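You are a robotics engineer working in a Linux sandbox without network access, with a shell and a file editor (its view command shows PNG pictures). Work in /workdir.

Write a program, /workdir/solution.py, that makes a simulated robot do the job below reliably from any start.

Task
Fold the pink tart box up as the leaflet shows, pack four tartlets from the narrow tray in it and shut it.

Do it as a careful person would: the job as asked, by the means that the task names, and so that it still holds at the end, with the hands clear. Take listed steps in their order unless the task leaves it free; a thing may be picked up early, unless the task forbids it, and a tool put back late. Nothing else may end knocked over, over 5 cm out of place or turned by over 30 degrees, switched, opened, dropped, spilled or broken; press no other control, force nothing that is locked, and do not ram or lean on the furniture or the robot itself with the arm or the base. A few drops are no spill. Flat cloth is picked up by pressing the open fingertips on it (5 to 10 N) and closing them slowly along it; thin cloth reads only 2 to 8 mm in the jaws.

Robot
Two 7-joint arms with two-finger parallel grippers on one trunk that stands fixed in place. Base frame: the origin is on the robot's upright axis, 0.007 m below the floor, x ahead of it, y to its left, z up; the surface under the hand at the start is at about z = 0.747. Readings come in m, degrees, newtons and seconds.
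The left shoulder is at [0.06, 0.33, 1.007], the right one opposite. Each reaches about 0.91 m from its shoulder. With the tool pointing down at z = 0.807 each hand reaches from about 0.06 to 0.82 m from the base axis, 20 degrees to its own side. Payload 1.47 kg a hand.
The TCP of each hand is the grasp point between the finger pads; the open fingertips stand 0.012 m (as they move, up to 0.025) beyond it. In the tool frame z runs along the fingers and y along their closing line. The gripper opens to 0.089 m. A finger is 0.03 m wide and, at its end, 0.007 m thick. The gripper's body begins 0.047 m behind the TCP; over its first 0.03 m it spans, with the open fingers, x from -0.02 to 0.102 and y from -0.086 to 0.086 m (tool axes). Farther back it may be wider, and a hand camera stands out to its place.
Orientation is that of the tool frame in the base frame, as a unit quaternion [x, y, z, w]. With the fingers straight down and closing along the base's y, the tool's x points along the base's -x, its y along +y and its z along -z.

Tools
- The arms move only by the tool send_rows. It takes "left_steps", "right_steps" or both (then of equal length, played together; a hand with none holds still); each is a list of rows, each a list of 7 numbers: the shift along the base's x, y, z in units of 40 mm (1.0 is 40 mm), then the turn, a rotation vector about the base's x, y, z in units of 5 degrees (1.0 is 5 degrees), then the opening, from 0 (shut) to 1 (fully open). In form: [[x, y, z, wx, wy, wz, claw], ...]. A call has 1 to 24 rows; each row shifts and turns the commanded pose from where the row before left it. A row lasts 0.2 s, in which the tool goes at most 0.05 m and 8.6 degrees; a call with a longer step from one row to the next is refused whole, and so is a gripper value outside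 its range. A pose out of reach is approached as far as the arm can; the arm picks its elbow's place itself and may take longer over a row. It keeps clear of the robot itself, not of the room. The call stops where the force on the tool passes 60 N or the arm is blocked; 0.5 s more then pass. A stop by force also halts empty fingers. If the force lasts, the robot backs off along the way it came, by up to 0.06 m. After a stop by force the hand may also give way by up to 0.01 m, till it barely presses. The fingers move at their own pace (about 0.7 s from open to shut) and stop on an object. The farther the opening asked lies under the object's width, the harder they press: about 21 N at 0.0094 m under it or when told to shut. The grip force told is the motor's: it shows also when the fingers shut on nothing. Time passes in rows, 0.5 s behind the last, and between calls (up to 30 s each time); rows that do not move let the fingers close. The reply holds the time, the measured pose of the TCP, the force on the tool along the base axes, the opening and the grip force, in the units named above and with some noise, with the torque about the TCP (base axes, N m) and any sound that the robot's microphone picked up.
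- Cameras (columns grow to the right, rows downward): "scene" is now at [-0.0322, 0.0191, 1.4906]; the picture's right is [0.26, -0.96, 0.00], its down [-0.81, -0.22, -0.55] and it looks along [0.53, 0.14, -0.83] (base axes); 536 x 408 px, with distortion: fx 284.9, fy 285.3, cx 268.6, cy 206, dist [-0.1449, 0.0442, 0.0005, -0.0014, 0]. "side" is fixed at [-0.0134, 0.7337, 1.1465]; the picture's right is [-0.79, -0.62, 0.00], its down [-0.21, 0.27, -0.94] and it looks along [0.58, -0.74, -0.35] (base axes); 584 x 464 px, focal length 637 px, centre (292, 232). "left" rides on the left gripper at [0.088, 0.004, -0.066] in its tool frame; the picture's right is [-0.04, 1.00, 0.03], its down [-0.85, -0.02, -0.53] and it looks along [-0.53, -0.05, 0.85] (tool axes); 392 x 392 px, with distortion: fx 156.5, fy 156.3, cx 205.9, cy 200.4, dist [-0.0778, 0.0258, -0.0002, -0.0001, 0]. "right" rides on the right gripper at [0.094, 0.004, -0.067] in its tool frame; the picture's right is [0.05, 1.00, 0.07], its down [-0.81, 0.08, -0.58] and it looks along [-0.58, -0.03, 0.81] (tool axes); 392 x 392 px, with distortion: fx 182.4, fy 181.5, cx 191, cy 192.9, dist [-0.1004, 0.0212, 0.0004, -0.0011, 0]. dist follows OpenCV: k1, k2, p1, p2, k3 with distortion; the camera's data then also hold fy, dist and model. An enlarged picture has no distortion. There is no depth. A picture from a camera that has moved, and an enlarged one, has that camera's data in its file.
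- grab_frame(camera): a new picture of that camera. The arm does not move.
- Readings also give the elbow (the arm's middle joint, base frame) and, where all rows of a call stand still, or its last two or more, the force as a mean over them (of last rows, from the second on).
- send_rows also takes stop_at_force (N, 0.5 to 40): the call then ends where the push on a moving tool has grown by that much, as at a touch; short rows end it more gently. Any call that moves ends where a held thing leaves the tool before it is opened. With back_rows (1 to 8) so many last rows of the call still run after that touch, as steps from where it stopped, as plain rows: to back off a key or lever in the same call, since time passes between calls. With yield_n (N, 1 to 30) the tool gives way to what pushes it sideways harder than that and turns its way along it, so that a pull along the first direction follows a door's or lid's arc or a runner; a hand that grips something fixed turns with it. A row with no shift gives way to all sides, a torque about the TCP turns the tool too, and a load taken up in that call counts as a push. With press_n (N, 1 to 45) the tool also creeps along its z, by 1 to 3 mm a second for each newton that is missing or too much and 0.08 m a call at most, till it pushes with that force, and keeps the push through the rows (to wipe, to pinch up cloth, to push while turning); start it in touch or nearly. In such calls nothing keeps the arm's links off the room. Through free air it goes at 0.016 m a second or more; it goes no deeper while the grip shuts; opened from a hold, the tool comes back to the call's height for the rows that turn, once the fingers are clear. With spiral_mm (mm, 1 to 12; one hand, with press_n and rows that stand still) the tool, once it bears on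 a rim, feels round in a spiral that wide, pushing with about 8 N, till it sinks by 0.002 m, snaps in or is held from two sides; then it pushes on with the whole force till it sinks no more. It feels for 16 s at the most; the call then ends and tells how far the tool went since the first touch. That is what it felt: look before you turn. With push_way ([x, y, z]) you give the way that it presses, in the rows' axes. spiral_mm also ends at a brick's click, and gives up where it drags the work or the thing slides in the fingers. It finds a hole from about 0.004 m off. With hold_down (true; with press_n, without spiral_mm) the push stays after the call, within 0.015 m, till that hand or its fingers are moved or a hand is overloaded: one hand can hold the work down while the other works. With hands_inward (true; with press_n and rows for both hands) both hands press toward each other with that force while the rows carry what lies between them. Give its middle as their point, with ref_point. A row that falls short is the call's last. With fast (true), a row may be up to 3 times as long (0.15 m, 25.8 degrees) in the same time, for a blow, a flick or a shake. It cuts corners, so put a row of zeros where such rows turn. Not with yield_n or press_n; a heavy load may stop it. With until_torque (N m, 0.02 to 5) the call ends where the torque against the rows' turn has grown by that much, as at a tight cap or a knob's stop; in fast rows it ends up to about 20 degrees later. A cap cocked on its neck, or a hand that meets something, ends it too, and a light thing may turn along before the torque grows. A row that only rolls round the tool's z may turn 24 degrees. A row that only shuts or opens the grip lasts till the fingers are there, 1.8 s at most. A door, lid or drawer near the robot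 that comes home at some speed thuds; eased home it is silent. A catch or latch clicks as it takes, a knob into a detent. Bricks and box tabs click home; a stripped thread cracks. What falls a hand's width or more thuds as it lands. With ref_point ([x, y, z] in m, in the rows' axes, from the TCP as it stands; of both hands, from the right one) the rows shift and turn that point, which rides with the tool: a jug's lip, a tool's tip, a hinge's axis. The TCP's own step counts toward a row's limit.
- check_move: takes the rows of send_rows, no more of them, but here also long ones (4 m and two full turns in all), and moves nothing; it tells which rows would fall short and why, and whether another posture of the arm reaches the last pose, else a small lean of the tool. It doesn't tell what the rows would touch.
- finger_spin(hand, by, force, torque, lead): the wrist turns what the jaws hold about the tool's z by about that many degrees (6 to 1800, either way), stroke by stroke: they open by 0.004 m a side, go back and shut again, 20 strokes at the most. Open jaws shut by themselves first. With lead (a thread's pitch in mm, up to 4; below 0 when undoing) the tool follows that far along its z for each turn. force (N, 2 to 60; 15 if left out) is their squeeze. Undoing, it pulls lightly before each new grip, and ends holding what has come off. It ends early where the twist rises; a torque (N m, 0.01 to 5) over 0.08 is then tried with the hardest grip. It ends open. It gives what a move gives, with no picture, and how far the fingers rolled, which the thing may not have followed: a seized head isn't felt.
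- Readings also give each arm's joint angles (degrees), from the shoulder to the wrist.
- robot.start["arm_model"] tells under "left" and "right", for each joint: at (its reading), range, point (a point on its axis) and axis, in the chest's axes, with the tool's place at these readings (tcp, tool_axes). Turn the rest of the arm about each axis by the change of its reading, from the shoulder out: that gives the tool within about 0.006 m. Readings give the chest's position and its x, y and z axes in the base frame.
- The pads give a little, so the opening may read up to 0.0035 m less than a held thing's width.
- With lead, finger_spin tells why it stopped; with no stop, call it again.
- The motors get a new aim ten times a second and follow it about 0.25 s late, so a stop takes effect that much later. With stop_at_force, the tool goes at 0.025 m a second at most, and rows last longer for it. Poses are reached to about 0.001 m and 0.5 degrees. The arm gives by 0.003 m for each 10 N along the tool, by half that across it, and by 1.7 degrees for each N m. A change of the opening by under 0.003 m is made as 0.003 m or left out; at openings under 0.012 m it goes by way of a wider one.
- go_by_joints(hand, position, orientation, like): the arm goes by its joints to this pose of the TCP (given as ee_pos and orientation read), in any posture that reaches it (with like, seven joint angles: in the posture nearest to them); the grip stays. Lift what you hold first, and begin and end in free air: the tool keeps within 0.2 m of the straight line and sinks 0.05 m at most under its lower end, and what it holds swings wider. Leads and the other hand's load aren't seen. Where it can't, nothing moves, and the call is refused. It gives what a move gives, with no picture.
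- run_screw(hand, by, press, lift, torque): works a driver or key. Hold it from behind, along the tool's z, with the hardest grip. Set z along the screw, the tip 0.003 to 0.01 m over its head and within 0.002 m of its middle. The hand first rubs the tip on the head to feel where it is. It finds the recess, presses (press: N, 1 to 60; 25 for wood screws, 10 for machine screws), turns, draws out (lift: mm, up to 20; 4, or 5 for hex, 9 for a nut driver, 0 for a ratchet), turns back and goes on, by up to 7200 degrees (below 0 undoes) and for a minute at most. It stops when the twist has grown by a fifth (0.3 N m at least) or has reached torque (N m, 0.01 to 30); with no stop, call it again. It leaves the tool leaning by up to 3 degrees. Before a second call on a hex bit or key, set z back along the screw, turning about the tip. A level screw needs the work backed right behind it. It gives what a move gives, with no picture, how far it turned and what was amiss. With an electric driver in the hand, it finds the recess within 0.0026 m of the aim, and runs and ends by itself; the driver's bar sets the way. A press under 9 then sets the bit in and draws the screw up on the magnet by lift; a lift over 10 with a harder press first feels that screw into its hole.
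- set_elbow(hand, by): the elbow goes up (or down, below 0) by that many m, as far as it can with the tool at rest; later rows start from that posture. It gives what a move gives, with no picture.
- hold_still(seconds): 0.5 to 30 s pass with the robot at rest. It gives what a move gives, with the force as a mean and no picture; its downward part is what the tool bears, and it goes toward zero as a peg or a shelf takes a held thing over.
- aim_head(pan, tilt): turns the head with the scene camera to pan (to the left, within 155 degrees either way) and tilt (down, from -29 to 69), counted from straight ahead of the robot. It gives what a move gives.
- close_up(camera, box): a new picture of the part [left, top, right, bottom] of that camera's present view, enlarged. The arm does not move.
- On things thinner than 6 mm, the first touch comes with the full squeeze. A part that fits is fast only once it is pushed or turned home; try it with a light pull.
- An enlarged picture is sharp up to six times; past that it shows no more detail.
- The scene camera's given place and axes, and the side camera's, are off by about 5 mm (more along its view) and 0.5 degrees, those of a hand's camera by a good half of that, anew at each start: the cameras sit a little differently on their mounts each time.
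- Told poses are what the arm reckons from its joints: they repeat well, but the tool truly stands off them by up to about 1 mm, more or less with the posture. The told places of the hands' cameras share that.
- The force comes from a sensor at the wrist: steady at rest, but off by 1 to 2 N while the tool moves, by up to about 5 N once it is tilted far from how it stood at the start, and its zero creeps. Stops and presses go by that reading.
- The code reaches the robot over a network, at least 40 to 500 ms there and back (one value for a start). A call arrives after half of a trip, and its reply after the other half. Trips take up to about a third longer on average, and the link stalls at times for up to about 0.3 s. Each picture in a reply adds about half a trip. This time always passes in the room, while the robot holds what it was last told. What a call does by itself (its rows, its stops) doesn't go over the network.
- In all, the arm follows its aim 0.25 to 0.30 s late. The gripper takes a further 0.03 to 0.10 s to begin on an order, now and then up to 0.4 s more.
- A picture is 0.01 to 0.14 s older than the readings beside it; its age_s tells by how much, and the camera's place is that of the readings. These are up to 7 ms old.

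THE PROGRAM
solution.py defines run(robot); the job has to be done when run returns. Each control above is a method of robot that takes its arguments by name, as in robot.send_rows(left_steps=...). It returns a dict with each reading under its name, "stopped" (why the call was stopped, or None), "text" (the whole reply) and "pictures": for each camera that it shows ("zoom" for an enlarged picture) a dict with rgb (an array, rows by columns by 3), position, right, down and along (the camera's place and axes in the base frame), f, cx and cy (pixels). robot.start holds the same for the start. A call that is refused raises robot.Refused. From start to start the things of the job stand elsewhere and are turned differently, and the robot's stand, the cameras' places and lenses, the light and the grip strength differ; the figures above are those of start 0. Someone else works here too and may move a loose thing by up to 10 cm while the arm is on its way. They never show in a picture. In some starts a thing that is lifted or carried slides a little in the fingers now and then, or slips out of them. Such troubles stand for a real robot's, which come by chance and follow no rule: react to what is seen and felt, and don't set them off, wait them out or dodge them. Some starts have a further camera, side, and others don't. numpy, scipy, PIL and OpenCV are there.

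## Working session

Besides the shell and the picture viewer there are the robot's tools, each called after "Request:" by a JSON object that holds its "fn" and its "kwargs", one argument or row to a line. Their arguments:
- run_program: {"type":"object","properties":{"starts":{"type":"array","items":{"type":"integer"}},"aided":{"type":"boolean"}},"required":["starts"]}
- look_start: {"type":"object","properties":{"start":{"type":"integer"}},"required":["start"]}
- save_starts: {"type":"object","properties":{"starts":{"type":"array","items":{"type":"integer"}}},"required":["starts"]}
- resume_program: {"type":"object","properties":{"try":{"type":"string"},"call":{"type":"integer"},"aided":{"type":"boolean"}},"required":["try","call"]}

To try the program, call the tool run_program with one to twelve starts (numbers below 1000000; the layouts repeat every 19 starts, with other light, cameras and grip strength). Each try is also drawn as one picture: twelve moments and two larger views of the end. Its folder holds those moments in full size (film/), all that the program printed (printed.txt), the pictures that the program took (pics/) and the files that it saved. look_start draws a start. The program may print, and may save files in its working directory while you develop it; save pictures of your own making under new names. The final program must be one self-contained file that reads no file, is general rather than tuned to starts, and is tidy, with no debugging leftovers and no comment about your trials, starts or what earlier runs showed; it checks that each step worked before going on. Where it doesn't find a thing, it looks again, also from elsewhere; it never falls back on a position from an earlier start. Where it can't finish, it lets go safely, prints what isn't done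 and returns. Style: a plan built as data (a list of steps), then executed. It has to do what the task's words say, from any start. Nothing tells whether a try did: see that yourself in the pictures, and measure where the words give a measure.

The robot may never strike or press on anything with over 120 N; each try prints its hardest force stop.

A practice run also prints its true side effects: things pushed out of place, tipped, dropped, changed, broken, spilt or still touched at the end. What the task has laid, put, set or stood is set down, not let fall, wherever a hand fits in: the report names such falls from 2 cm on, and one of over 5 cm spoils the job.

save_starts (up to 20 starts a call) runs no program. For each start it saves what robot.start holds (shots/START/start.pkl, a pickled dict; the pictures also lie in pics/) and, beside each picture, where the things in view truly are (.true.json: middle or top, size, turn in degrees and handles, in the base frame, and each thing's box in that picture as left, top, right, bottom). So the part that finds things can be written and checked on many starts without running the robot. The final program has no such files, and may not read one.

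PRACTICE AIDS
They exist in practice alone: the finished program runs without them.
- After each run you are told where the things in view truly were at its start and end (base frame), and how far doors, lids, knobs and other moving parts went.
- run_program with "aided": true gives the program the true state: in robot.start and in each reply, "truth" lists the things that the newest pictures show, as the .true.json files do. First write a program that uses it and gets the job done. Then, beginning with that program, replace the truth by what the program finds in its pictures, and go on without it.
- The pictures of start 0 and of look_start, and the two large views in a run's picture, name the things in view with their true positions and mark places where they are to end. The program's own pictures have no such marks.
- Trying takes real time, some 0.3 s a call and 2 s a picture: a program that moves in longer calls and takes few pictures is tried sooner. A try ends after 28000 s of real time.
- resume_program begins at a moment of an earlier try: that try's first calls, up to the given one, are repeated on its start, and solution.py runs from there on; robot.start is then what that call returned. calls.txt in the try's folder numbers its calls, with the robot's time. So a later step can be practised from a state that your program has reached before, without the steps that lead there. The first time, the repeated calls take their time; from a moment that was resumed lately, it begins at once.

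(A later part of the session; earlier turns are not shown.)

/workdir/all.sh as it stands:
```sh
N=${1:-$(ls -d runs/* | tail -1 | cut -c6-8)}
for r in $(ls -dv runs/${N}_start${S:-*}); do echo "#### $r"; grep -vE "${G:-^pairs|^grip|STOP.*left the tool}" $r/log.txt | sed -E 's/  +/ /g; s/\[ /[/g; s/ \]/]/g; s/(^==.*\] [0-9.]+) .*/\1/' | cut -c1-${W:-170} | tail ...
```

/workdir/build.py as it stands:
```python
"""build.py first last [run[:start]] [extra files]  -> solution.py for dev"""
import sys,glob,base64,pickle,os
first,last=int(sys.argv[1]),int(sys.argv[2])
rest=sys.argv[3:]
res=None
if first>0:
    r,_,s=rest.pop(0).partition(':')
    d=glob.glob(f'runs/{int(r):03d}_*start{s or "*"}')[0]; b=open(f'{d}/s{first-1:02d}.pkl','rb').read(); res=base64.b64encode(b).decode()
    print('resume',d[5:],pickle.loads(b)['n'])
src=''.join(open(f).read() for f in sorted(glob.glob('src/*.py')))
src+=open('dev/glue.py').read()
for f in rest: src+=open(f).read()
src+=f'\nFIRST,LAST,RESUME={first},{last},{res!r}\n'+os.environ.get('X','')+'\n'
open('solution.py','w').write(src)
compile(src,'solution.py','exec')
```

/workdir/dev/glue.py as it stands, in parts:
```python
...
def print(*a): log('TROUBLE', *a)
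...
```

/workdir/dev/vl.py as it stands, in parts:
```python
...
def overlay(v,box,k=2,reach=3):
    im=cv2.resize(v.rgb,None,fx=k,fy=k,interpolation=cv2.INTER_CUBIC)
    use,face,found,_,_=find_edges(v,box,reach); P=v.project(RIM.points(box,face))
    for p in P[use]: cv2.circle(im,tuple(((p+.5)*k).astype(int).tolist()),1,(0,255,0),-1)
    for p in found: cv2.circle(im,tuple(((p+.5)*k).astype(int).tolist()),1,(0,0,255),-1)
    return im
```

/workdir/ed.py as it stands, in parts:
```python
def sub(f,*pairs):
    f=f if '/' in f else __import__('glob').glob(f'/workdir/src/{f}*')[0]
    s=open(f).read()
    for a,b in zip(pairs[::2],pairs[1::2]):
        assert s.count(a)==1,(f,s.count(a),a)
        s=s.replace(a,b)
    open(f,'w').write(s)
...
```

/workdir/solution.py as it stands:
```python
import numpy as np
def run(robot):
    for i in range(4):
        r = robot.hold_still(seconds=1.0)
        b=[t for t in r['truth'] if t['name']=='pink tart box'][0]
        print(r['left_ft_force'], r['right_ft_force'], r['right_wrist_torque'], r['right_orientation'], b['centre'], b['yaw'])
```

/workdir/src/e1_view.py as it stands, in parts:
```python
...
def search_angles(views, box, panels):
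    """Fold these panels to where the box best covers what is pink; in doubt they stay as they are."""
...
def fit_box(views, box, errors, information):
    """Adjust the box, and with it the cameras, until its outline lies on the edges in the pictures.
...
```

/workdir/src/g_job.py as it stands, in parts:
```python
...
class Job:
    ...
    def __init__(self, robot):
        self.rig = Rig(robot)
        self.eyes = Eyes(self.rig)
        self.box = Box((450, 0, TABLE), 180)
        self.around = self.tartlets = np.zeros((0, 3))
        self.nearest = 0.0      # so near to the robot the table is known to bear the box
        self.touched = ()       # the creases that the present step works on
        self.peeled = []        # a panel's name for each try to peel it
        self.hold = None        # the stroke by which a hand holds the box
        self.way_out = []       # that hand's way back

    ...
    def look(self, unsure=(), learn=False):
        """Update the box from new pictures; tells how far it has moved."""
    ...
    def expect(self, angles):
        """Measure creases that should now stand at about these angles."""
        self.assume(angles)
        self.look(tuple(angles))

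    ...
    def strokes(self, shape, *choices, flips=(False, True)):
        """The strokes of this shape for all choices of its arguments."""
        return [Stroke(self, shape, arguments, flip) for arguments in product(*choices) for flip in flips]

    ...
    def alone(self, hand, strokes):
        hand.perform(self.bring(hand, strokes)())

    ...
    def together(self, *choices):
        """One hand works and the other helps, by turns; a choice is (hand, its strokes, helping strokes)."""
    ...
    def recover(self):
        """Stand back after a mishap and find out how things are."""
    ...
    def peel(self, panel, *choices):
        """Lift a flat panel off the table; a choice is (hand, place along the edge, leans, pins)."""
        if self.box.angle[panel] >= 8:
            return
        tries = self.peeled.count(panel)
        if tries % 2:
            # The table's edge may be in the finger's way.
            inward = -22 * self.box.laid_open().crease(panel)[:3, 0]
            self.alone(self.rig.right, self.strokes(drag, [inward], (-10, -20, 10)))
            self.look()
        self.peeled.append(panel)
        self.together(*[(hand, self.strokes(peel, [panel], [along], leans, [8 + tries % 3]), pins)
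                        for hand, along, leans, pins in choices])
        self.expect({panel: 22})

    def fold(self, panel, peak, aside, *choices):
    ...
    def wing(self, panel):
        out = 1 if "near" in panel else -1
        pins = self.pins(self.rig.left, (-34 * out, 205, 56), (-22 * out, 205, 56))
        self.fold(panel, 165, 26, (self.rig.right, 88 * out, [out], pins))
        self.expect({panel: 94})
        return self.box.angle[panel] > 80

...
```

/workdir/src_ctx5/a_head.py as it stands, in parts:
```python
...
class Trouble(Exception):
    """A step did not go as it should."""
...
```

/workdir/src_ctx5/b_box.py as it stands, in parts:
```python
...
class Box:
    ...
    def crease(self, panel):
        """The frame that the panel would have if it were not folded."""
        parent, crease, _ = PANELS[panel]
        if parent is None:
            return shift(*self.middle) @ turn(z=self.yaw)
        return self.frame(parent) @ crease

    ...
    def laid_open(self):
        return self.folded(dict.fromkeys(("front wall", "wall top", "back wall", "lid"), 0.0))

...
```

```bash
cd /workdir && cat dev/glue.py; cat dev/p1.py; cat dev/off.py; python3 build.py 12 20 72:12
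```

```text
import builtins, pickle, base64, time, traceback
from PIL import Image
np.set_printoptions(precision=1, suppress=True, linewidth=200)
def log(*a):
    with open('log.txt', 'a') as f: builtins.print(*a, file=f)
def true_name(n):
    n = n[14:].replace('right', 'near').replace('left', 'far').replace('lid wing', 'wing').replace('lid flap', 'flap')
    return n or 'base'
def true_box(things, box):
    ts = {true_name(t['name']): t for t in things if t['name'].startswith('pink tart box') and true_name(t['name']) in PANELS}
    for n, t in ts.items():
        if 'now' in t: box.angle[n] = t['now']
    if 'base' in ts:
        box.middle, box.yaw = 1000 * np.array(ts['base']['centre']), ts['base']['yaw'] % 360
        box.tilt = ts['base']['tilt']
    z = Box((0, 0, 0), 0); z.angle = box.angle
    a = np.array([place(z.frame(n), (PANELS[n].outline.max(0) + PANELS[n].outline.min(0)) / 2) for n in ts if 'wing' not in n and n not in ('lid', 'flap')])
    b = np.array([ts[n]['centre'] for n in ts if 'wing' not in n and n not in ('lid', 'flap')]) * 1000
    if len(a) > 3:
        ca, cb = [(p - p.mean(0))[:, :2] @ [1, 1j] for p in (a, b)]
        box.yaw = np.degrees(np.angle(np.vdot(ca, cb))) % 360
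        box.middle = (b - place(turn(z=box.yaw), a)).mean(0)
    return box
def short(box):
    return f"{box.middle.round(1)} {box.yaw:.1f} " + ' '.join(''.join(w[0] for w in k.split()) + f'={v:.0f}' for k, v in box.angle.items() if abs(v) > 0.5)
class Spy:
    def __init__(s, r, n): s.r = r; s.n = n; s.start = r.start; s.Refused = r.Refused; s.t = 0; s.peak = 0; s.seen = []
    def __getattr__(s, k):
        def f(**kw):
            s.n += 1
            try: r = getattr(s.r, k)(**kw)
            except s.r.Refused as e:
                log('  REFUSED', k, e); raise
            t0, s.t = s.t, r.get('t', s.t)
            if k in ('close_up', 'grab_frame'): s.seen = s.seen[-2:] + [r.get('truth', [])]
            for m in re.findall(r'[^\n]{0,50}(?:click|thud|sound|crack|snap|short|reach)[^\n]{0,60}', r.get('text', '')): log('  !', s.n, m)
            if r.get('stopped'): log('\n  STOP', r['stopped'])
            if 'left_ft_force' in r:
                with open('calls_log.txt', 'a') as fl:
                    builtins.print(s.n, k, len(kw.get('left_steps', kw.get('right_steps', []))), 'L' if 'left_steps' in kw or kw.get('hand') == 'left' else 'R', f'{s.t - t0:.1f}', *[x for h in ('left', 'right') for x in ((1000 * np.array(r[h + '_ee_pos'])).round(1), np.array(r[h + '_ft_force']), round(1000 * r[h + '_gripper_width'], 1))], file=fl)
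            return r
        return f
def snap(job, name, cam='side', at=(0, 60, 40), rad=260):
    if cam not in START_CAM:
        Image.fromarray(job.eyes.close_up(place(job.box.frame(), [at]), rad).rgb).save(name + '.png'); return dict(truth=job.rig.robot.seen[-1])
    c = START_CAM[cam]; p = place(job.box.frame(), at) / 1000 - c['position']; z = p @ c['along']
    u, v, k = c['cx'] + c['f'] * (p @ c['right']) / z, c['cy'] + c['f'] * (p @ c['down']) / z, rad / 1000 / z * c['f']; H, W = c['shape']
    r = job.rig.robot.close_up(camera=cam, box=[int(max(0, u - k)), int(max(0, v - k * H / W)), int(min(W, u + k)), int(min(H, v + k * H / W))])
    Image.fromarray(r['pictures']['zoom']['rgb']).save(name + '.png')
    return r
TRACE, TRACING, SHOTS = [], [], []
_go, _perform = Hand.go, Hand.perform
def traced_go(self, ways):
    if not (TRACING and getattr(self, 'busy', 0)): return _go(self, ways)
    job = TRACING[0]
    for w in ways:
        _go(self, [w]); b = true_box(self.rig.reply['truth'], job.box.folded({})); fr = job.box.frame()
        log('  ', self.rig.robot.n, self.name[0], place(np.linalg.inv(fr) @ self.pose, (0, 0, tip(self.width))).round(), f'w{self.width:.0f}', (fr[:3, :3].T @ (self.force - self.tare)).round(1), short(b))
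        if SHOTS: snap(job, f'a{self.rig.robot.n:04d}', *SHOTS)
def traced_perform(self, ways):
    self.busy = len(ways) > 3
    try: return _perform(self, ways)
    finally: self.busy = 0
Hand.go, Hand.perform = traced_go, traced_perform
def hsnap(job, name, hand, at, rad):
    c = job.rig.robot.grab_frame(camera=hand)['pictures'][hand]; p = place(job.box.frame(), at) / 1000 - c['position']; z = p @ c['along']
    x, y = (p @ c['right']) / z, (p @ c['down']) / z; q = 1 + c['dist'][0] * (x * x + y * y)
    u, v, k = c['cx'] + c['f'] * x * q, c['cy'] + c['f'] * y * q, rad / 1000 / z * c['f']; H, W = c['rgb'].shape[:2]
    r = job.rig.robot.close_up(camera=hand, box=[int(max(0, u - k)), int(max(0, v - k)), int(min(W, u + k)), int(min(H, v + k))])
    Image.fromarray(r['pictures']['zoom']['rgb']).save(name + '.png')
def say(job, h, tag=''):
    b = true_box(job.rig.reply['truth'], job.box.folded({})); fr = job.box.frame()
    log(tag, job.rig.robot.n, place(np.linalg.inv(fr) @ h.pose, (0, 0, tip(h.width))).round(1), f'w{h.width:.1f} g{h.reading("finger_force"):.0f}', (fr[:3, :3].T @ (h.force - h.tare)).round(1), short(b))
def like(h, w): return w if w.pose[:3, 0] @ h.way.pose[:3, 0] > 0 else flipped([w])[0]
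STEP, TRUE = [0], [None]
def thin(v): return {k: x for k, x in v.__dict__.items() if k not in ('pink', 'yellow', 'vote')}
def thick(d):
    v = View(dict(rgb=d['rgb'], position=(0, 0, 0), right=(1, 0, 0), down=(0, 1, 0), along=(0, 0, 1), f=1, cx=0, cy=0), 0, None); v.__dict__.update(d); return v
def record(eyes, views, guess, box, unsure, share):
    spy = eyes.rig.robot; things = sum(spy.seen, []); tb = true_box(things, box.folded({})) if things else box
    pk = lambda b: (b.middle.copy(), b.yaw, dict(b.angle))
    pickle.dump(dict(views=[thin(v) for v in views], guess=pk(guess), box=pk(box), true=pk(tb), unsure=unsure, step=STEP[0], things=things, errors=eyes.errors), open(f'look{spy.n:04d}.pkl', 'wb'))
    e = np.r_[box.middle - tb.middle, (box.yaw - tb.yaw + 180) % 360 - 180]
    off = ' '.join(''.join(w[0] for w in k.split()) + f'={v:.0f}/{tb.angle[k]:.0f}' for k, v in box.angle.items() if abs(v - tb.angle[k]) > 5 or k in unsure)
    if unsure or np.abs(e).max() > 2 or share < 0.8: log(f'  look {spy.n} {share:.2f}', e, off)
    if CHEAT: box.angle.update({k: tb.angle[k] for k in unsure})
CHEAT = False
def loaded(h, way):
    job = JOB[0]; b = true_box(h.rig.reply.get('truth', []), job.box.folded({})); f = h.force - h.tare
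    with open('log.txt', 'a') as fl: fl.write(f"({np.hypot(*f[:2]):.1f},{f[2]:.1f})" + '/'.join(f'{b.angle[k]:.1f}' for k in job.touched) + ' ')
JOB = []
def named(o): return o.stroke.shape.__name__ + '(' + ','.join(f'{a:.0f}' for a in o.stroke.arguments if np.isscalar(a) and not isinstance(a, str)) + ')' + 'f' * o.stroke.flip
def paired(pairs):
    P = [(w.cost + p.cost + crowding(elbow_room(w, p)), h, w, p) for h, ws, p in pairs for w in ws[:8]]
    if P: c, h, w, p = min(P, key=lambda q: q[0]); log(f'\npairs {c:.1f}', h.name, named(w), named(p), p.joints.round(), w.joints.round(), 'gap', elbow_room(w, p).round())
def print(*a): log('TROUBLE', *a)
def state(job):
    rig = job.rig
    return dict(box=(job.box.middle, job.box.yaw, job.box.angle), job={k: v for k, v in job.__dict__.items() if k not in ('rig', 'eyes', 'box', 'hold', 'way_out')},
                held=rig.holder and (rig.holder.name, job.hold and (job.hold.shape.__name__, *job.hold[2:]), [tuple(w[:3]) for w in job.way_out]), eyes={k: v for k, v in job.eyes.__dict__.items() if k not in ('rig', 'wide')}, wide=thin(job.eyes.wide),
                rig={k: rig.__dict__[k] for k in ('table', 'things', 'card', 'wall')}, ways=[tuple(h.way[:2]) for h in (rig.left, rig.right)], model=MODEL, cam=START_CAM, reply={k: v for k, v in rig.reply.items() if k not in ('pictures', 'truth')}, n=rig.robot.n)
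def run(robot):
    global MODEL, START_CAM
    st = RESUME and pickle.loads(base64.b64decode(RESUME))
    MODEL = st['model'] if st else robot.start['arm_model']; robot.start['arm_model'] = MODEL
    START_CAM = st['cam'] if st else {k: {**{a: b for a, b in c.items() if a != 'rgb'}, 'shape': c['rgb'].shape[:2]} for k, c in robot.start['pictures'].items()}
    spy = Spy(robot, st['n'] if st else 0)
    if st:
        spy.start = spy.hold_still(seconds=0.5); spy.start['arm_model'] = MODEL
    job = Job(spy); rig = job.rig; JOB.append(job)
    if st:
        job.box = Box(*st['box'][:2]); job.box.angle = st['box'][2]; job.__dict__.update(st['job']); job.eyes.__dict__.update(st['eyes']); rig.__dict__.update(st['rig']); job.eyes.wide = thick(st['wide'])
        rig.left.way, rig.right.way = [Way(*w) for w in st['ways']]
        if st['held']: H = st['held']; rig.holder, job.hold, job.way_out = getattr(rig, H[0]), H[1] and H[1][0] in globals() and Stroke(job, globals()[H[1][0]], *H[1][1:]), [Way(*w) for w in H[2]]
    t0 = time.time()
    try:
        for i, step in list(enumerate(PLAN))[FIRST:LAST + 1]:
            TRACING[:] = [job] if i in TRACE else []
            STEP[0] = i; name = step.name; ok = do_step(job, step); TRACING.clear()
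            snap(job, f'a{i:02d}')
            log(f'== {i} {name} {ok} t={spy.t:.0f} real={time.time() - t0:.0f} call={spy.n}', short(job.box))
            pickle.dump(state(job), open(f's{i:02d}.pkl', 'wb'))
            if not ok: break
        if 'extra' in globals(): extra(job)
    except Exception as e:
        log("" if isinstance(e, Trouble) else traceback.format_exc()[-700:]); snap(job, 'a99')
"""offline planner test: p1.py run start [first step]"""
import sys
exec(open('/workdir/dev/off.py').read())
explain()
def chain(job,rig,f,first,verbose=True):
    global log
    out=[]; log=(lambda *a: print('   ',*a)) if verbose else (lambda *a: None)
    Hand.grip_gently=lambda s: 48.
    for i,(name,act,args,_) in list(enumerate(PLAN))[first:]:
        t=time.time(); rig.asked=[]; seen=[]
        if verbose: log=lambda *a: seen.append(a) or len(seen)>2 or 'pairs' not in a[0] or print('   ',*a)
        try:
            if act is Job.pack:
                k=np.argmin(job.blocked().any(0)); act(job,*args); S=place(job.box.frame(),SLOTS)
                job.tartlets[np.argmax(np.where(apart(job.tartlets,S)>13,job.tartlets[:,0],0))]=S[k]+22*UP; job.look()
            else: act(job,*args)
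            if verbose: print(i,name,f'{time.time()-t:.1f}s',job.box.middle.round(),round(job.box.yaw))
        except Trouble as e:
            out.append(f'{i}:{e}'); 
            if verbose:
                print(i,name,'TROUBLE',e)
                for h,m,n in rig.asked:
                    if len(m[0]())>1: print('    ',h.name,n,len(m[0]())); why(rig,h,m) if n<4 else 0
    return out
if __name__=='__main__':
    first=int(sys.argv[3]) if len(sys.argv)>3 else 1
    for s in sys.argv[2].split(','):
        job,rig,f=load(int(sys.argv[1]),first-1,int(s)); b=job.box
        print(s,chain(job,rig,f,first,',' not in sys.argv[2]),b.middle.round(),round(b.yaw),'->',job.box.middle.round(),round(job.box.yaw),flush=True)
"""offline helpers: exec the sources with a kinematic fake robot"""
import glob, pickle, builtins, time
exec(''.join(open(f).read() for f in sorted(glob.glob('/workdir/src/*.py'))))
np.set_printoptions(precision=1, suppress=True, linewidth=200)
log = print
class Fake:
    Refused = RuntimeError
    def __init__(s, n=0):
        s.start = pickle.load(open(f'/workdir/shots/{n}/start.pkl', 'rb')); s.r = dict(s.start); s.t = 0; s.trail = []
        s.arm = {h: Arm(s.start['arm_model'][h], np.round(s.start['chest position'], 3)) for h in ('left', 'right')}
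    def put(s, h, q):
        T = s.arm[h].forward(q[None])[0][0]
        s.r = dict(s.r, stopped=None, text='', **{h + '_joint angles': q, h + '_ee_pos': T[:3, 3] / 1000, h + '_orientation': Rotation.from_matrix(T[:3, :3]).as_quat()})
    def send_rows(s, **kw):
        for h in ('left', 'right'):
            for row in kw.get(h + '_steps', []):
                q = np.array(s.r[h + '_joint angles'], float); T = s.arm[h].forward(q[None])[0][0]
                G = turn(*5 * np.array(row[3:6])) @ T; G[:3, 3] = T[:3, 3] + 40 * np.array(row[:3])
                s.put(h, s.arm[h].solve(q[None], G, 20)[0][0]); s.r[h + '_gripper_width'] = row[6] * OPEN / 1000; s.t += .2
        return s.r
    def go_by_joints(s, hand, like, **kw): s.put(hand, np.array(like)); s.t += 2.5; return s.r
    def hold_still(s, seconds): s.t += seconds; return s.r
Hand.perform = lambda self, ways: self.go(ways)

class Still:
    def __init__(s, rig): s.rig = rig
    def follow(s, box, unsure=(), learn=False): return box
    def tartlets(s, hand=None): return s.job.tartlets
def load(run, step, start=0):
    global Eyes
    st = pickle.load(open(f'/workdir/runs/{run:03d}_start{start}/s{step:02d}.pkl', 'rb')); f = Fake(start % 19); keep, Eyes = Eyes, Still
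    job = Job(f); Eyes = keep; rig = job.rig; f.r.update(st.get('reply', {})); rig.reply = f.r; job.eyes.job = job
    job.box = Box(*st['box'][:2]); job.box.angle = st['box'][2]; job.__dict__.update(st['job']); rig.__dict__.update(st['rig'])
    rig.left.way, rig.right.way = [Way(*w) for w in st['ways']]
    if st['held']: H = st['held']; rig.holder, job.hold, job.way_out = getattr(rig, H[0]), H[1] and H[1][0] in globals() and Stroke(job, globals()[H[1][0]], *H[1][1:]), [Way(*w) for w in H[2]]
    return job, rig, f
def worst(a, b):
    d = np.linalg.norm(a[..., :, None, :3] - b[..., None, :, :3], axis=-1) - a[..., :, None, 3] - b[..., None, :, 3]
    return round(float(d.min())), [int(i) for i in np.unravel_index(d.argmin(), d.shape)]
def why(rig, hand, makers):
    for k, make in enumerate(makers):
        for flip in [getattr(make, 'flip', '')] * (k < 6):
            ways = make()
            q = np.array([hand.joints] + [(j1, -10, j3, 120, j5, 70, 0) for j1, j3, j5 in product((-20, 30, 80), (-50, 0, 50), (-70, 0, 70))], float)
            q = (hand.arm.solve(q, ways[0].pose, 60)[0] + 180) % 360 - 180; V = []
            for w in ways:
                q, miss = hand.arm.solve(q, w.pose, 12); b = hand.arm.balls(q, w.width)[:, 2:-4]; x, y, z, r = np.moveaxis(b, -1, 0)
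                V.append([np.where(miss > 1, -miss, 99), hand.arm.slack(q) - 5, (z - r - rig.table).min(1), (y - r - rig.wall).min(1), (np.hypot(x + 60, y) - 90 - r).min(1), gap(b, rig.things)])
            V = np.array(V); m = V.min(0); i = m.min(0).argmax()
            print('      ', hand.name, k, flip, *[f'{n}={m[j, i]:.0f}@{V[:, j, i].argmin()}' for j, n in enumerate('reach slack table wall mast things'.split()) if m[j, i] < 15])
def explain(on=True):
    keep = Rig.options
    def options(self, hand, makers, *a):
        o = keep(self, hand, makers, *a); self.asked = getattr(self, 'asked', [])[-7:] + [(hand, makers, len(o))]; return o
    Rig.options = options
def named(o): return o.stroke.shape.__name__ + '(' + ','.join(f'{a:.0f}' for a in o.stroke.arguments if np.isscalar(a) and not isinstance(a, str)) + ')' + 'f' * o.stroke.flip
def paired(pairs):
    pairs = [(h, w, p) for h, ws, p in pairs for w in ws]; costs = np.array([w.cost + p.cost + crowding(elbow_room(w, p)) for h, w, p in pairs])
    if len(pairs) and np.isfinite(costs.min()): h, w, p = pairs[costs.argmin()]; log(f'pairs {costs.min():.1f}', h.name, named(w), named(p), 'gap', elbow_room(w, p).round())
    elif len(pairs):
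        h, w, p = max(pairs, key=lambda q: elbow_room(*q[1:])); H, W = ([o.balls[part] for part in turns(o.ways)] for o in (p, w)); O = [b for q in zip(H, W) for b in q]
        log('pairs none', h.name, named(w), named(p), [worst(m, r[-1]) for r, m in zip(O, O[1:])])
resume 072_start12 356
```

Request:
{"fn": "resume_program", "kwargs": {
  "try": "072_start12",
  "call": 356,
  "aided": true
}}

```text
start 12: the program ran to its end; ended at 678 s after 91 calls; force stops 0; side effects: none; picture: runs/076_start12/film.png
truly, at the start (base frame, m): pink tart box middle [0.527, -0.195, 0.74], turned -175.0 degrees; tartlet middle [0.478, 0.125, 0.755], turned -68.0 degrees; pink tart box inside top [0.527, -0.197, 0.741], turned -175.0 degrees; tartlet middle [0.616, 0.15, 0.755], turned 0.0 degrees; tartlet middle [0.533, 0.156, 0.755], turned -179.0 degrees; tartlet middle [0.711, 0.155, 0.755], turned -173.0 degrees; pink tart box front wall middle [0.517, -0.079, 0.74], turned to -0.0 degrees (shut 90.0, open 0.0); pink tart box right front ear middle [0.405, -0.089, 0.74], turned to -0.0 degrees (shut 90.0, open 0.0); pink tart box wall top middle [0.514, -0.05, 0.74], turned to -0.0 degrees (shut 90.0, open 0.0); pink tart box right side middle [0.414, -0.205, 0.74], turned to -0.0 degrees (shut 90.0, open 0.0); pink tart box inner wall middle [0.512, -0.021, 0.74], turned to -0.0 degrees (shut 90.0, open 0.0); pump barrel middle [0.498, 0.242, 0.765], turned -75.0 degrees; pink tart box left front ear middle [0.629, -0.07, 0.74], turned to -0.0 degrees (shut 90.0, open 0.0); pink tart box left side middle [0.64, -0.186, 0.74], turned to -0.0 degrees (shut 90.0, open 0.0); pink tart box back wall middle [0.537, -0.312, 0.74], turned to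 -0.0 degrees (shut 90.0, open 0.0); pink tart box right back ear middle [0.424, -0.321, 0.74], turned to 0.0 degrees (shut 90.0, open 0.0)
truly, at the end (base frame, m): pink tart box middle [0.464, -0.11, 0.74], turned -178.0 degrees; tartlet middle [0.478, 0.125, 0.755], turned -68.0 degrees; pink tart box inside top [0.464, -0.112, 0.741], turned -178.0 degrees; tartlet middle [0.616, 0.15, 0.755], turned 0.0 degrees; tartlet middle [0.533, 0.156, 0.755], turned -179.0 degrees; tartlet middle [0.711, 0.155, 0.755], turned -173.0 degrees; pink tart box wall top middle [0.461, -0.023, 0.794], turned to 90.6 degrees (shut 90.0, open 0.0); pink tart box right side middle [0.378, -0.114, 0.767], turned to 89.3 degrees (shut 90.0, open 0.0); pink tart box left side middle [0.551, -0.107, 0.767], turned to 89.3 degrees (shut 90.0, open 0.0); pink tart box right back ear middle [0.411, -0.202, 0.767], turned to 85.9 degrees (shut 90.0, open 0.0); pink tart box inner wall middle [0.461, -0.026, 0.768], turned to 88.7 degrees (shut 90.0, open 0.0); pink tart box left back ear middle [0.526, -0.198, 0.767], turned to 84.2 degrees (shut 90.0, open 0.0); pink tart box front wall middle [0.461, -0.021, 0.767], turned to 89.5 degrees (shut 90.0, open 0.0); pink tart box right front ear middle [0.404, -0.025, 0.767], turned to 89.6 degrees (shut 90.0, open 0.0); pink tart box back wall middle [0.469, -0.227, 0.741], turned to 0.9 degrees (shut 90.0, open 0.0); pink tart box lid middle [0.474, -0.34, 0.741], turned to -1.1 degrees (shut 90.0, open 0.0)
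truly, parts that move: pink tart box front wall turns from 90 (shut) to 0 (open) degrees: -0 at the start, -0 to 89.5 on the way, 89.5 at the end; pink tart box right front ear turns from 90 (shut) to 0 (open) degrees: -0 at the start, -0 to 89.6 on the way, 89.6 at the end; pink tart box wall top turns from 90 (shut) to 0 (open) degrees: -0 at the start, -0 to 90.6 on the way, 90.6 at the end; pink tart box right side turns from 90 (shut) to 0 (open) degrees: -0 at the start, -0 to 89.3 on the way, 89.3 at the end; pink tart box inner wall turns from 90 (shut) to 0 (open) degrees: -0 at the start, -0 to 88.7 on the way, 88.7 at the end; pink tart box left front ear turns from 90 (shut) to 0 (open) degrees: -0 at the start, -0 to -0 on the way, -0 at the end; pink tart box left side turns from 90 (shut) to 0 (open) degrees: -0 at the start, -0 to 89.3 on the way, 89.3 at the end; pink tart box back wall turns from 90 (shut) to 0 (open) degrees: -0 at the start, -0 to 3.9 on the way, 0.9 at the end
```

```bash
cd /workdir && W=330 G='^$|STOP.*left the tool' bash all.sh
```

```text
#### runs/076_start12
pairs 6.3 right peel(88,1,8) pin(-40,-34,205,56) [43. 59. 11. 60. 29. 34. -62.] [-17. -16. 10. 155. 26. 41. 59.] gap 20.0
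(4.3,29.7)0.1 look 376 0.71 [-0.8 0.6 0.8 -0.8] 
(0.7,4.3)-0.0 (7.3,1.6)0.0 (7.4,0.1)0.5 (6.9,-0.5)18.0 (7.5,0.8)4.3 (5.7,2.2)45.0 look 395 0.76 [-0.8 -0.8 0.8 -0.5] nw=18/22
 look 400 0.66 [-0.7 -0.9 0.8 -0.6] 
(0.4,2.5)160.0 look 408 0.65 [-0.9 0.7 0.8 -0.8] nw=95/90
== 12 fold the near wing True t=634 real=163 call=409 [507.8 -110.4 740.3] 181.6
TROUBLE fold the far wing: the hands do not both fit at the box
 look 416 0.73 [-1.1 1.8 0.7 -0.9] fw=-4/0
 look 423 0.78 [-0.8 2.3 0.8 -0.7] 
(0.8,6.5)-3.9 TROUBLE fold the far wing: the hands do not both fit at the box
 look 431 0.83 [-0.8 2. 0.7 -0.5] fw=-8/-8
TROUBLE fold the far wing: the hands do not both fit at the box
 look 434 0.83 [-0.8 2. 0.7 -0.5] fw=-8/-8
 look 438 0.81 [-0.7 2. 0.7 -0.5] 
(0.5,7.5)-7.5 TROUBLE fold the far wing: the hands do not both fit at the box
 look 446 0.84 [-1. 1.8 0.8 -0.2] fw=-7/-7
TROUBLE fold the far wing: the hands do not both fit at the box
== 13 fold the far wing False t=674 real=218 call=447 [463.5 -108.5 740.3] 182.2
```

```bash
cd /workdir && python3 dev/p1.py 76 12 13 2>&1 | cut -c1-200 | head -40
```

```text
13 fold the far wing TROUBLE the hands do not both fit at the box
     right 9 35
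Traceback (most recent call last):
  File "/workdir/dev/p1.py", line 16, in chain
    else: act(job,*args)
          ~~~^^^^^^^^^^^
  File "<string>", line 1462, in wing
  File "<string>", line 1409, in fold
  File "<string>", line 1403, in peel
  File "<string>", line 1300, in together
  File "<string>", line 1296, in bring_both
NoWay: the hands do not both fit at the box

During handling of the above exception, another exception occurred:

Traceback (most recent call last):
  File "/workdir/dev/p1.py", line 29, in <module>
    print(s,chain(job,rig,f,first,',' not in sys.argv[2]),b.middle.round(),round(b.yaw),'->',job.box.middle.round(),round(job.box.yaw),flush=True)
            ~~~~~^^^^^^^^^^^^^^^^^^^^^^^^^^^^^^^^^^^^^^^^
  File "/workdir/dev/p1.py", line 23, in chain
    if len(m[0]())>1: print('    ',h.name,n,len(m[0]())); why(rig,h,m) if n<4 else 0
           ~^^^
IndexError: list index out of range
```

View /workdir/runs/076_start12/a12.png

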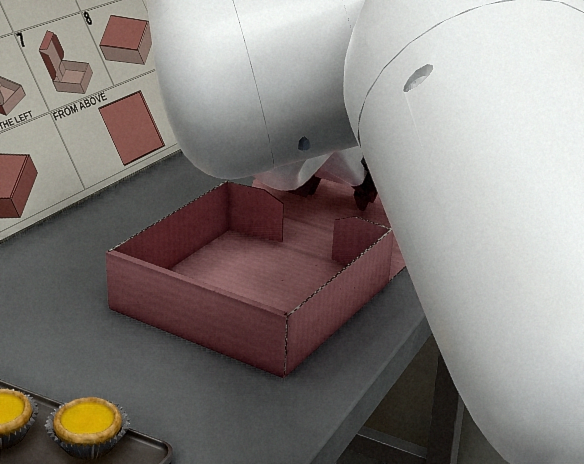

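```bash
cd /workdir && cat ed.py && python3 - <<'E'
from ed import *
sub('src/g_job.py','''        if self.box.angle[panel] >= 8:
            return
        tries = self.peeled.count(panel)
        if tries % 2:
            # The table's edge may be in the finger's way.
            inward = -22 * self.box.laid_open().crease(panel)[:3, 0]
            self.alone(self.rig.right, self.strokes(drag, [inward], (-10, -20, 10)))
            self.look()
        self.peeled.append(panel)
        self.together(*[(hand, self.strokes(peel, [panel], [along], leans, [8 + tries % 3]), pins)
                        for hand, along, leans, pins in choices])
        self.expect({panel: 22})
''','''        for force in (8, 9, 10):
            if self.box.angle[panel] >= 8:
                return
            if force == 9 and "near" in panel:
                # The panel may hang over the table's edge.
                self.alone(self.rig.right, self.strokes(drag, [(22, 0, 0)], (-10, -20, 10)))
                self.look()
            try:
                self.together(*[(hand, self.strokes(peel, [panel], [along], leans, [force]), pins)
                                for hand, along, leans, pins in choices])
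                self.expect({panel: 22})
            except Slipped as slip:
                print(f"peel the {panel}: {slip}")
                self.recover()
        if self.box.angle[panel] < 8:
            raise Trouble(f"the {panel} stays flat")
''')
sub('src/g_job.py','''        self.peeled = []        # a panel's name for each try to peel it
''','')
sub('src/g_job.py','''pins = self.pins(self.rig.left, (-34 * out, 205, 56), (-22 * out, 205, 56))''','''pins = self.pins(self.rig.left, *[(-x * out, 205, 56) for x in (34, 22, 12)])''')
E
sed -i 's/if len(m\[0\]())>1/if m and len(m[0]())>1/' dev/p1.py
python3 dev/p1.py 76 12 13 2>&1 | cut -c1-200 | head -40
```

```text
def sub(f,*pairs):
    f=f if '/' in f else __import__('glob').glob(f'/workdir/src/{f}*')[0]
    s=open(f).read()
    for a,b in zip(pairs[::2],pairs[1::2]):
        assert s.count(a)==1,(f,s.count(a),a)
        s=s.replace(a,b)
    open(f,'w').write(s)
def fn(f,start,end,new):
    f=f if '/' in f else __import__('glob').glob(f'/workdir/src/{f}*')[0]
    s=open(f).read(); i=s.index(start); j=s.index(end,i+1) if end else len(s)
    open(f,'w').write(s[:i]+new+s[j:])
    pairs 5.3 right peel(-88,-1,8) pin(-40,12,205,56) gap 5.0
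13 fold the far wing 1.1s [ 508. -110.  740.] 182
    pairs 0.9 right raise_wall(226,48,-1) pin(-20,0,-30) gap 59.0
14 fold the flap and stand the lid up 1.2s [ 508. -110.  740.] 182
15 make room before the box 1.6s [ 493. -130.  740.] 182
16 pack tartlet 1 3.2s [ 493. -130.  740.] 182
17 pack tartlet 2 3.0s [ 493. -130.  740.] 182
18 pack tartlet 3 1.4s [ 493. -130.  740.] 182
19 pack tartlet 4 2.8s [ 493. -130.  740.] 182
    pairs 1.8 right lead_lid(12) tuck_flap() gap 69.0
20 shut the lid 0.6s [ 493. -130.  740.] 182
12 [] [ 508. -110.  740.] 182 -> [ 493. -130.  740.] 182
```

```bash
cd /workdir && python3 build.py 13 20 76:12
```

```text
resume 076_start12 409
```

Request:
{"fn": "resume_program", "kwargs": {
  "try": "076_start12",
  "call": 409,
  "aided": true
}}

```text
start 12: the program ran to its end; ended at 862 s after 131 calls; force stops 0; side effects: party box lid is still touched; picture: runs/077_start12/film.png
truly, at the start (base frame, m): pink tart box middle [0.527, -0.195, 0.74], turned -175.0 degrees; tartlet middle [0.478, 0.125, 0.755], turned -68.0 degrees; pink tart box inside top [0.527, -0.197, 0.741], turned -175.0 degrees; tartlet middle [0.616, 0.15, 0.755], turned 0.0 degrees; tartlet middle [0.533, 0.156, 0.755], turned -179.0 degrees; tartlet middle [0.711, 0.155, 0.755], turned -173.0 degrees; pink tart box front wall middle [0.517, -0.079, 0.74], turned to -0.0 degrees (shut 90.0, open 0.0); pink tart box right front ear middle [0.405, -0.089, 0.74], turned to -0.0 degrees (shut 90.0, open 0.0); pink tart box wall top middle [0.514, -0.05, 0.74], turned to -0.0 degrees (shut 90.0, open 0.0); pink tart box right side middle [0.414, -0.205, 0.74], turned to -0.0 degrees (shut 90.0, open 0.0); pink tart box inner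 wall middle [0.512, -0.021, 0.74], turned to -0.0 degrees (shut 90.0, open 0.0); pump barrel middle [0.498, 0.242, 0.765], turned -75.0 degrees; pink tart box left front ear middle [0.629, -0.07, 0.74], turned to -0.0 degrees (shut 90.0, open 0.0); pink tart box left side middle [0.64, -0.186, 0.74], turned to -0.0 degrees (shut 90.0, open 0.0); pink tart box back wall middle [0.537, -0.312, 0.74], turned to -0.0 degrees (shut 90.0, open 0.0); pink tart box right back ear middle [0.424, -0.321, 0.74], turned to 0.0 degrees (shut 90.0, open 0.0)
truly, at the end (base frame, m): pink tart box middle [0.501, -0.108, 0.74], turned -178.0 degrees; tartlet middle [0.478, 0.125, 0.755], turned -68.0 degrees; pink tart box inside top [0.501, -0.109, 0.741], turned -178.0 degrees; tartlet middle [0.616, 0.15, 0.755], turned 0.0 degrees; tartlet middle [0.533, 0.156, 0.755], turned -179.0 degrees; tartlet middle [0.711, 0.155, 0.755], turned -173.0 degrees; pink tart box lid middle [0.511, -0.338, 0.74], turned to 0.1 degrees (shut 90.0, open 0.0); pink tart box right lid wing middle [0.429, -0.345, 0.762], turned to 90.3 degrees (shut 90.0, open 0.0); pink tart box back wall middle [0.506, -0.225, 0.74], turned to -0.0 degrees (shut 90.0, open 0.0); pink tart box left lid wing middle [0.59, -0.338, 0.761], turned to 100.1 degrees (shut 90.0, open 0.0); pink tart box right back ear middle [0.448, -0.2, 0.767], turned to 85.9 degrees (shut 90.0, open 0.0); pink tart box left back ear middle [0.563, -0.196, 0.767], turned to 84.1 degrees (shut 90.0, open 0.0); pink tart box lid flap middle [0.516, -0.442, 0.753], turned to 35.2 degrees (shut 90.0, open 0.0); pink tart box right side middle [0.415, -0.112, 0.767], turned to 89.3 degrees (shut 90.0, open 0.0); pink tart box left side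 middle [0.587, -0.104, 0.767], turned to 89.3 degrees (shut 90.0, open 0.0); pink tart box wall top middle [0.497, -0.021, 0.794], turned to 90.4 degrees (shut 90.0, open 0.0)
truly, parts that move: pink tart box front wall turns from 90 (shut) to 0 (open) degrees: -0 at the start, -0 to 89.5 on the way, 89.5 at the end; pink tart box right front ear turns from 90 (shut) to 0 (open) degrees: -0 at the start, -0 to -0 on the way, -0 at the end; pink tart box wall top turns from 90 (shut) to 0 (open) degrees: -0 at the start, -0 to 90.6 on the way, 90.4 at the end; pink tart box right side turns from 90 (shut) to 0 (open) degrees: -0 at the start, -0 to 89.3 on the way, 89.3 at the end; pink tart box inner wall turns from 90 (shut) to 0 (open) degrees: -0 at the start, -0 to 88.7 on the way, 88.7 at the end; pink tart box left front ear turns from 90 (shut) to 0 (open) degrees: -0 at the start, -0 to -0 on the way, -0 at the end; pink tart box left side turns from 90 (shut) to 0 (open) degrees: -0 at the start, -0 to 89.3 on the way, 89.3 at the end; pink tart box back wall turns from 90 (shut) to 0 (open) degrees: -0 at the start, -0.1 to 3.9 on the way, -0 at the end
```

```bash
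cd /workdir && W=330 G='^$|STOP.*left the tool' bash all.sh
```

```text
#### runs/077_start12
pairs 5.3 right peel(-88,-1,8) pin(-40,12,205,56) [44. 52. 13. 72. 32. 28. -64.] [-9. 30. 5. 96. 11. 62. -100.] gap 5.0
 look 418 0.76 [-1. 1.9 0.7 -1.] 
(1.6,29.6)0.2 look 428 0.52 [-0.6 0.9 0.6 -1.3] 
(0.3,3.3)0.0 (7.8,0.8)0.8 (7.6,0.3)1.0 (7.0,0.3)20.5 (7.8,0.7)7.1 (3.8,0.6)48.5 look 444 0.50 [-0.6 1.2 0.6 -0.9] fw=1/24
 look 448 0.51 [-0.7 1.5 0.6 -0.9] fw=1/24
(0.3,3.5)0.0 (9.5,2.1)12.3 (8.9,2.2)16.9 (4.1,1.0)35.8 (9.2,2.6)17.8 (1.6,-0.7)55.7 TROUBLE peel the far wing: the right hand does not feel the card
 look 465 0.67 [-0.4 2.4 0.7 -1.] fw=18/28
pairs 4.3 right fold_up(-88,26,-1,165) pin(-40,12,205,56) [41. 51. 16. 76. 29. 25. -63.] [-8. 31. 2. 92. 13. 66. -96.] gap 6.0
 look 469 0.67 [-0.3 2.6 0.7 -1.] fw=18/28
(0.9,30.3)28.2 look 479 0.52 [-0.6 1.2 0.7 -1.2] fw=18/28
(1.0,1.7)165.7 look 487 0.58 [-0.6 0.8 0.7 -1.3] fw=73/94
TROUBLE fold the far wing: not yet as it should be
 look 492 0.51 [-0.5 1.3 0.7 -1.3] fw=73/94
(0.5,1.3)165.9 look 500 0.58 [-0.5 0.9 0.7 -1.3] fw=72/98
TROUBLE fold the far wing: not yet as it should be
 look 505 0.51 [-0.4 1.2 0.7 -1.3] fw=72/98
(0.5,1.4)165.2 look 513 0.58 [-0.3 0.9 0.7 -1.5] fw=73/99
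TROUBLE fold the far wing: not yet as it should be
 look 518 0.51 [-0.4 0.9 0.7 -1.4] fw=73/99
(0.7,1.4)165.8 look 526 0.59 [-0.2 1.2 0.7 -1.4] fw=73/99
TROUBLE fold the far wing: not yet as it should be
 look 531 0.51 [-0.2 1. 0.7 -1.4] fw=73/99
(1.2,1.1)166.8 look 539 0.58 [-0.3 1.2 0.7 -1.5] fw=73/100
TROUBLE fold the far wing: not yet as it should be
== 13 fold the far wing False t=861 real=391 call=540 [500.7 -106.8 740.3] 181.1
```

```bash
cd /workdir && cat dev/vl.py dev/v2.py; ls runs/077_start12
```

```text
"""offline look replay helpers"""
exec(open('/workdir/dev/off.py').read())
import sys
from PIL import Image
G=open('/workdir/dev/glue.py').read(); exec(G.split('class Spy')[0]); exec(G[G.index('def thick'):G.index('def record')]); log=print
def unpack(p): b=Box(*p[:2]); b.angle=dict(p[2]); return b
def look(run,n):
    f=run if n is None else glob.glob(f'/workdir/runs/{run}*/look{n:04d}.pkl')[0]
    d=pickle.load(open(f,'rb')); d['views']=[thick(v).correct(d['errors'][v['camera']]) for v in d['views']]
    for k in ('guess','box','true'): d[k]=unpack(d[k])
    return d
def overlay(v,box,k=2,reach=3):
    im=cv2.resize(v.rgb,None,fx=k,fy=k,interpolation=cv2.INTER_CUBIC)
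    use,face,found,_,_=find_edges(v,box,reach); P=v.project(RIM.points(box,face))
    for p in P[use]: cv2.circle(im,tuple(((p+.5)*k).astype(int).tolist()),1,(0,255,0),-1)
    for p in found: cv2.circle(im,tuple(((p+.5)*k).astype(int).tolist()),1,(0,0,255),-1)
    return im
"""replay looks: v2.py run-prefix... ; env WRONG=1 starts unsure creases from wrong angles"""
exec(open('/workdir/dev/vl.py').read())
import os
def record(*a): global SH; SH=a[-1]
E=[]; exec(os.environ.get('X',''))
for r in sys.argv[1:]:
  for f in sorted(glob.glob(f'/workdir/runs/{r}*/look*.pkl')):
    d=look(f,None)
    if d['step']==0 or (os.environ.get('WRONG') and not d['unsure']): continue
    e=Eyes(None); e.errors=d['errors']; V=list(d['views']); e.close_up=lambda *a:V[0]; e.view=lambda c:V[Eyes.CAMERAS.index(c)]
    g=d['guess']; t=d['true']; g=g.folded({k:t.angle[k] for k in ('back wall','lid','flap') if k not in d['unsure']})
    if os.environ.get('WRONG'): g=g.folded({k:(20 if t.angle[k]>50 else 80) for k in d['unsure'][:1]})
    try: b=e.follow(g,d['unsure'])
    except Trouble: print(f[14:],'LOST',SH); continue
    x=np.r_[(b.middle-t.middle)[:2],b.yaw-t.yaw]; E.append([*x,SH]); off=[f"{k}={b.angle[k]:.0f}/{t.angle[k]:.0f}" for k in d['unsure'] if abs(b.angle[k]-t.angle[k])>7]
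    if np.abs(x*[1,1,3]).max()>2.5 or off: print(f[14:-4],d['step'],x,round(SH,2),*off)
E=np.array(E); print(len(E),'mean',E.mean(0).round(2).tolist(),'sd',E.std(0).round(2).tolist(),'min share',E[:,3].min())
a13.png
calls.txt
calls_log.txt
film
film.png
log.txt
look0418.pkl
look0428.pkl
look0444.pkl
look0448.pkl
look0465.pkl
look0469.pkl
look0479.pkl
look0487.pkl
look0492.pkl
look0500.pkl
look0505.pkl
look0513.pkl
look0518.pkl
look0526.pkl
look0531.pkl
look0539.pkl
pics
printed.txt
s13.pkl
solution.py
```

```bash
cd /workdir && cat > dev/v3.py <<'E'
"""overlay a look: v3.py run n [true]"""
exec(open('/workdir/dev/vl.py').read())
d=look(sys.argv[1],int(sys.argv[2])); b=d['true' if len(sys.argv)>3 else 'box']
ims=[overlay(v,b) for v in d['views']]; ims=[cv2.resize(i,(i.shape[1]*640//i.shape[0],640),interpolation=cv2.INTER_AREA) for i in ims]
Image.fromarray(np.hstack(ims)).save('/workdir/v/o.png')
E
python3 dev/v3.py 077 487 true
```

```text
(no output)
```

View /workdir/v/o.png

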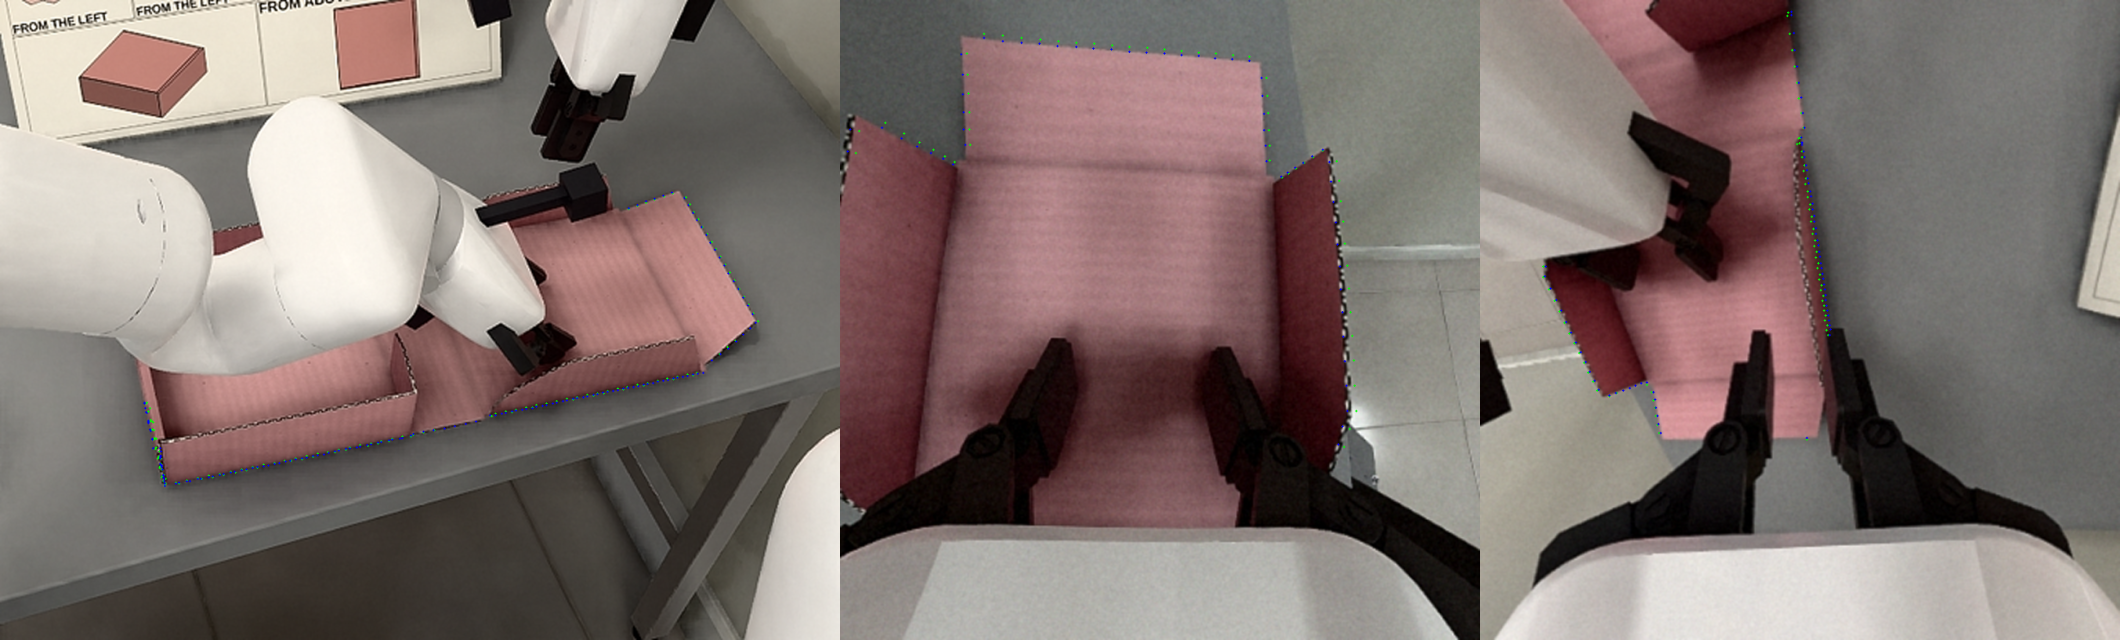

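```bash
cd /workdir && cat > dev/t.py <<'E'
exec(open('/workdir/dev/vl.py').read())
for n in (444,487):
    d=look('077',n); V=d['views']; g=d['guess']; u=d['unsure']
    s=search_angles(V,g,u); print(n,g.angle['far wing'],'search',s.angle['far wing'],'true',d['true'].angle['far wing'], {k:(round(v),round(d['true'].angle[k])) for k,v in g.angle.items() if abs(v-d['true'].angle[k])>2})
    spread = vec(50, 50, 0.01, 20, *[8 if panel in u else 0.01 for panel in CREASES])
    for W in ([0,1,2],[0],[1],[2]):
        b,_,_,sh=fit_box([V[i] for i in W],s,d['errors'],np.diag(spread**-2)); print('  ',W,round(b.angle['far wing']),round(sh,2),b.middle-d['true'].middle,round(b.yaw-d['true'].yaw,1), 'search',search_angles([V[i] for i in W],g,u).angle['far wing'])
E
python3 dev/t.py;python3 dev/v3.py 077 444
```

```text
444 22 search 0 true 23.8 {'back wall': (4, 0), 'near wing': (95, 90)}
   [0, 1, 2] 1 0.5 [-0.6  1.2  0.6] -0.9 search 0
   [0] 16 0.78 [-0.6  1.1  0.6] -1.3 search 8
   [1] 5 0.46 [ 2.2 12.4  0.6] 1.1 search 0
   [2] -3 0.61 [4.6 1.  0.6] -1.6 search 8
487 94 search 72 true 93.7 {'wall top': (88, 90), 'back wall': (4, 0), 'near wing': (95, 90)}
   [0, 1, 2] 73 0.58 [-0.6  0.8  0.7] -1.3 search 72
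   [0] 72 0.76 [-0.7  1.2  0.7] -1.3 search 94
   [1] 75 0.45 [15.8  6.5  0.7] -2.0 search 56
   [2] 85 0.53 [-7.8 13.3  0.7] 4.0 search 72
```

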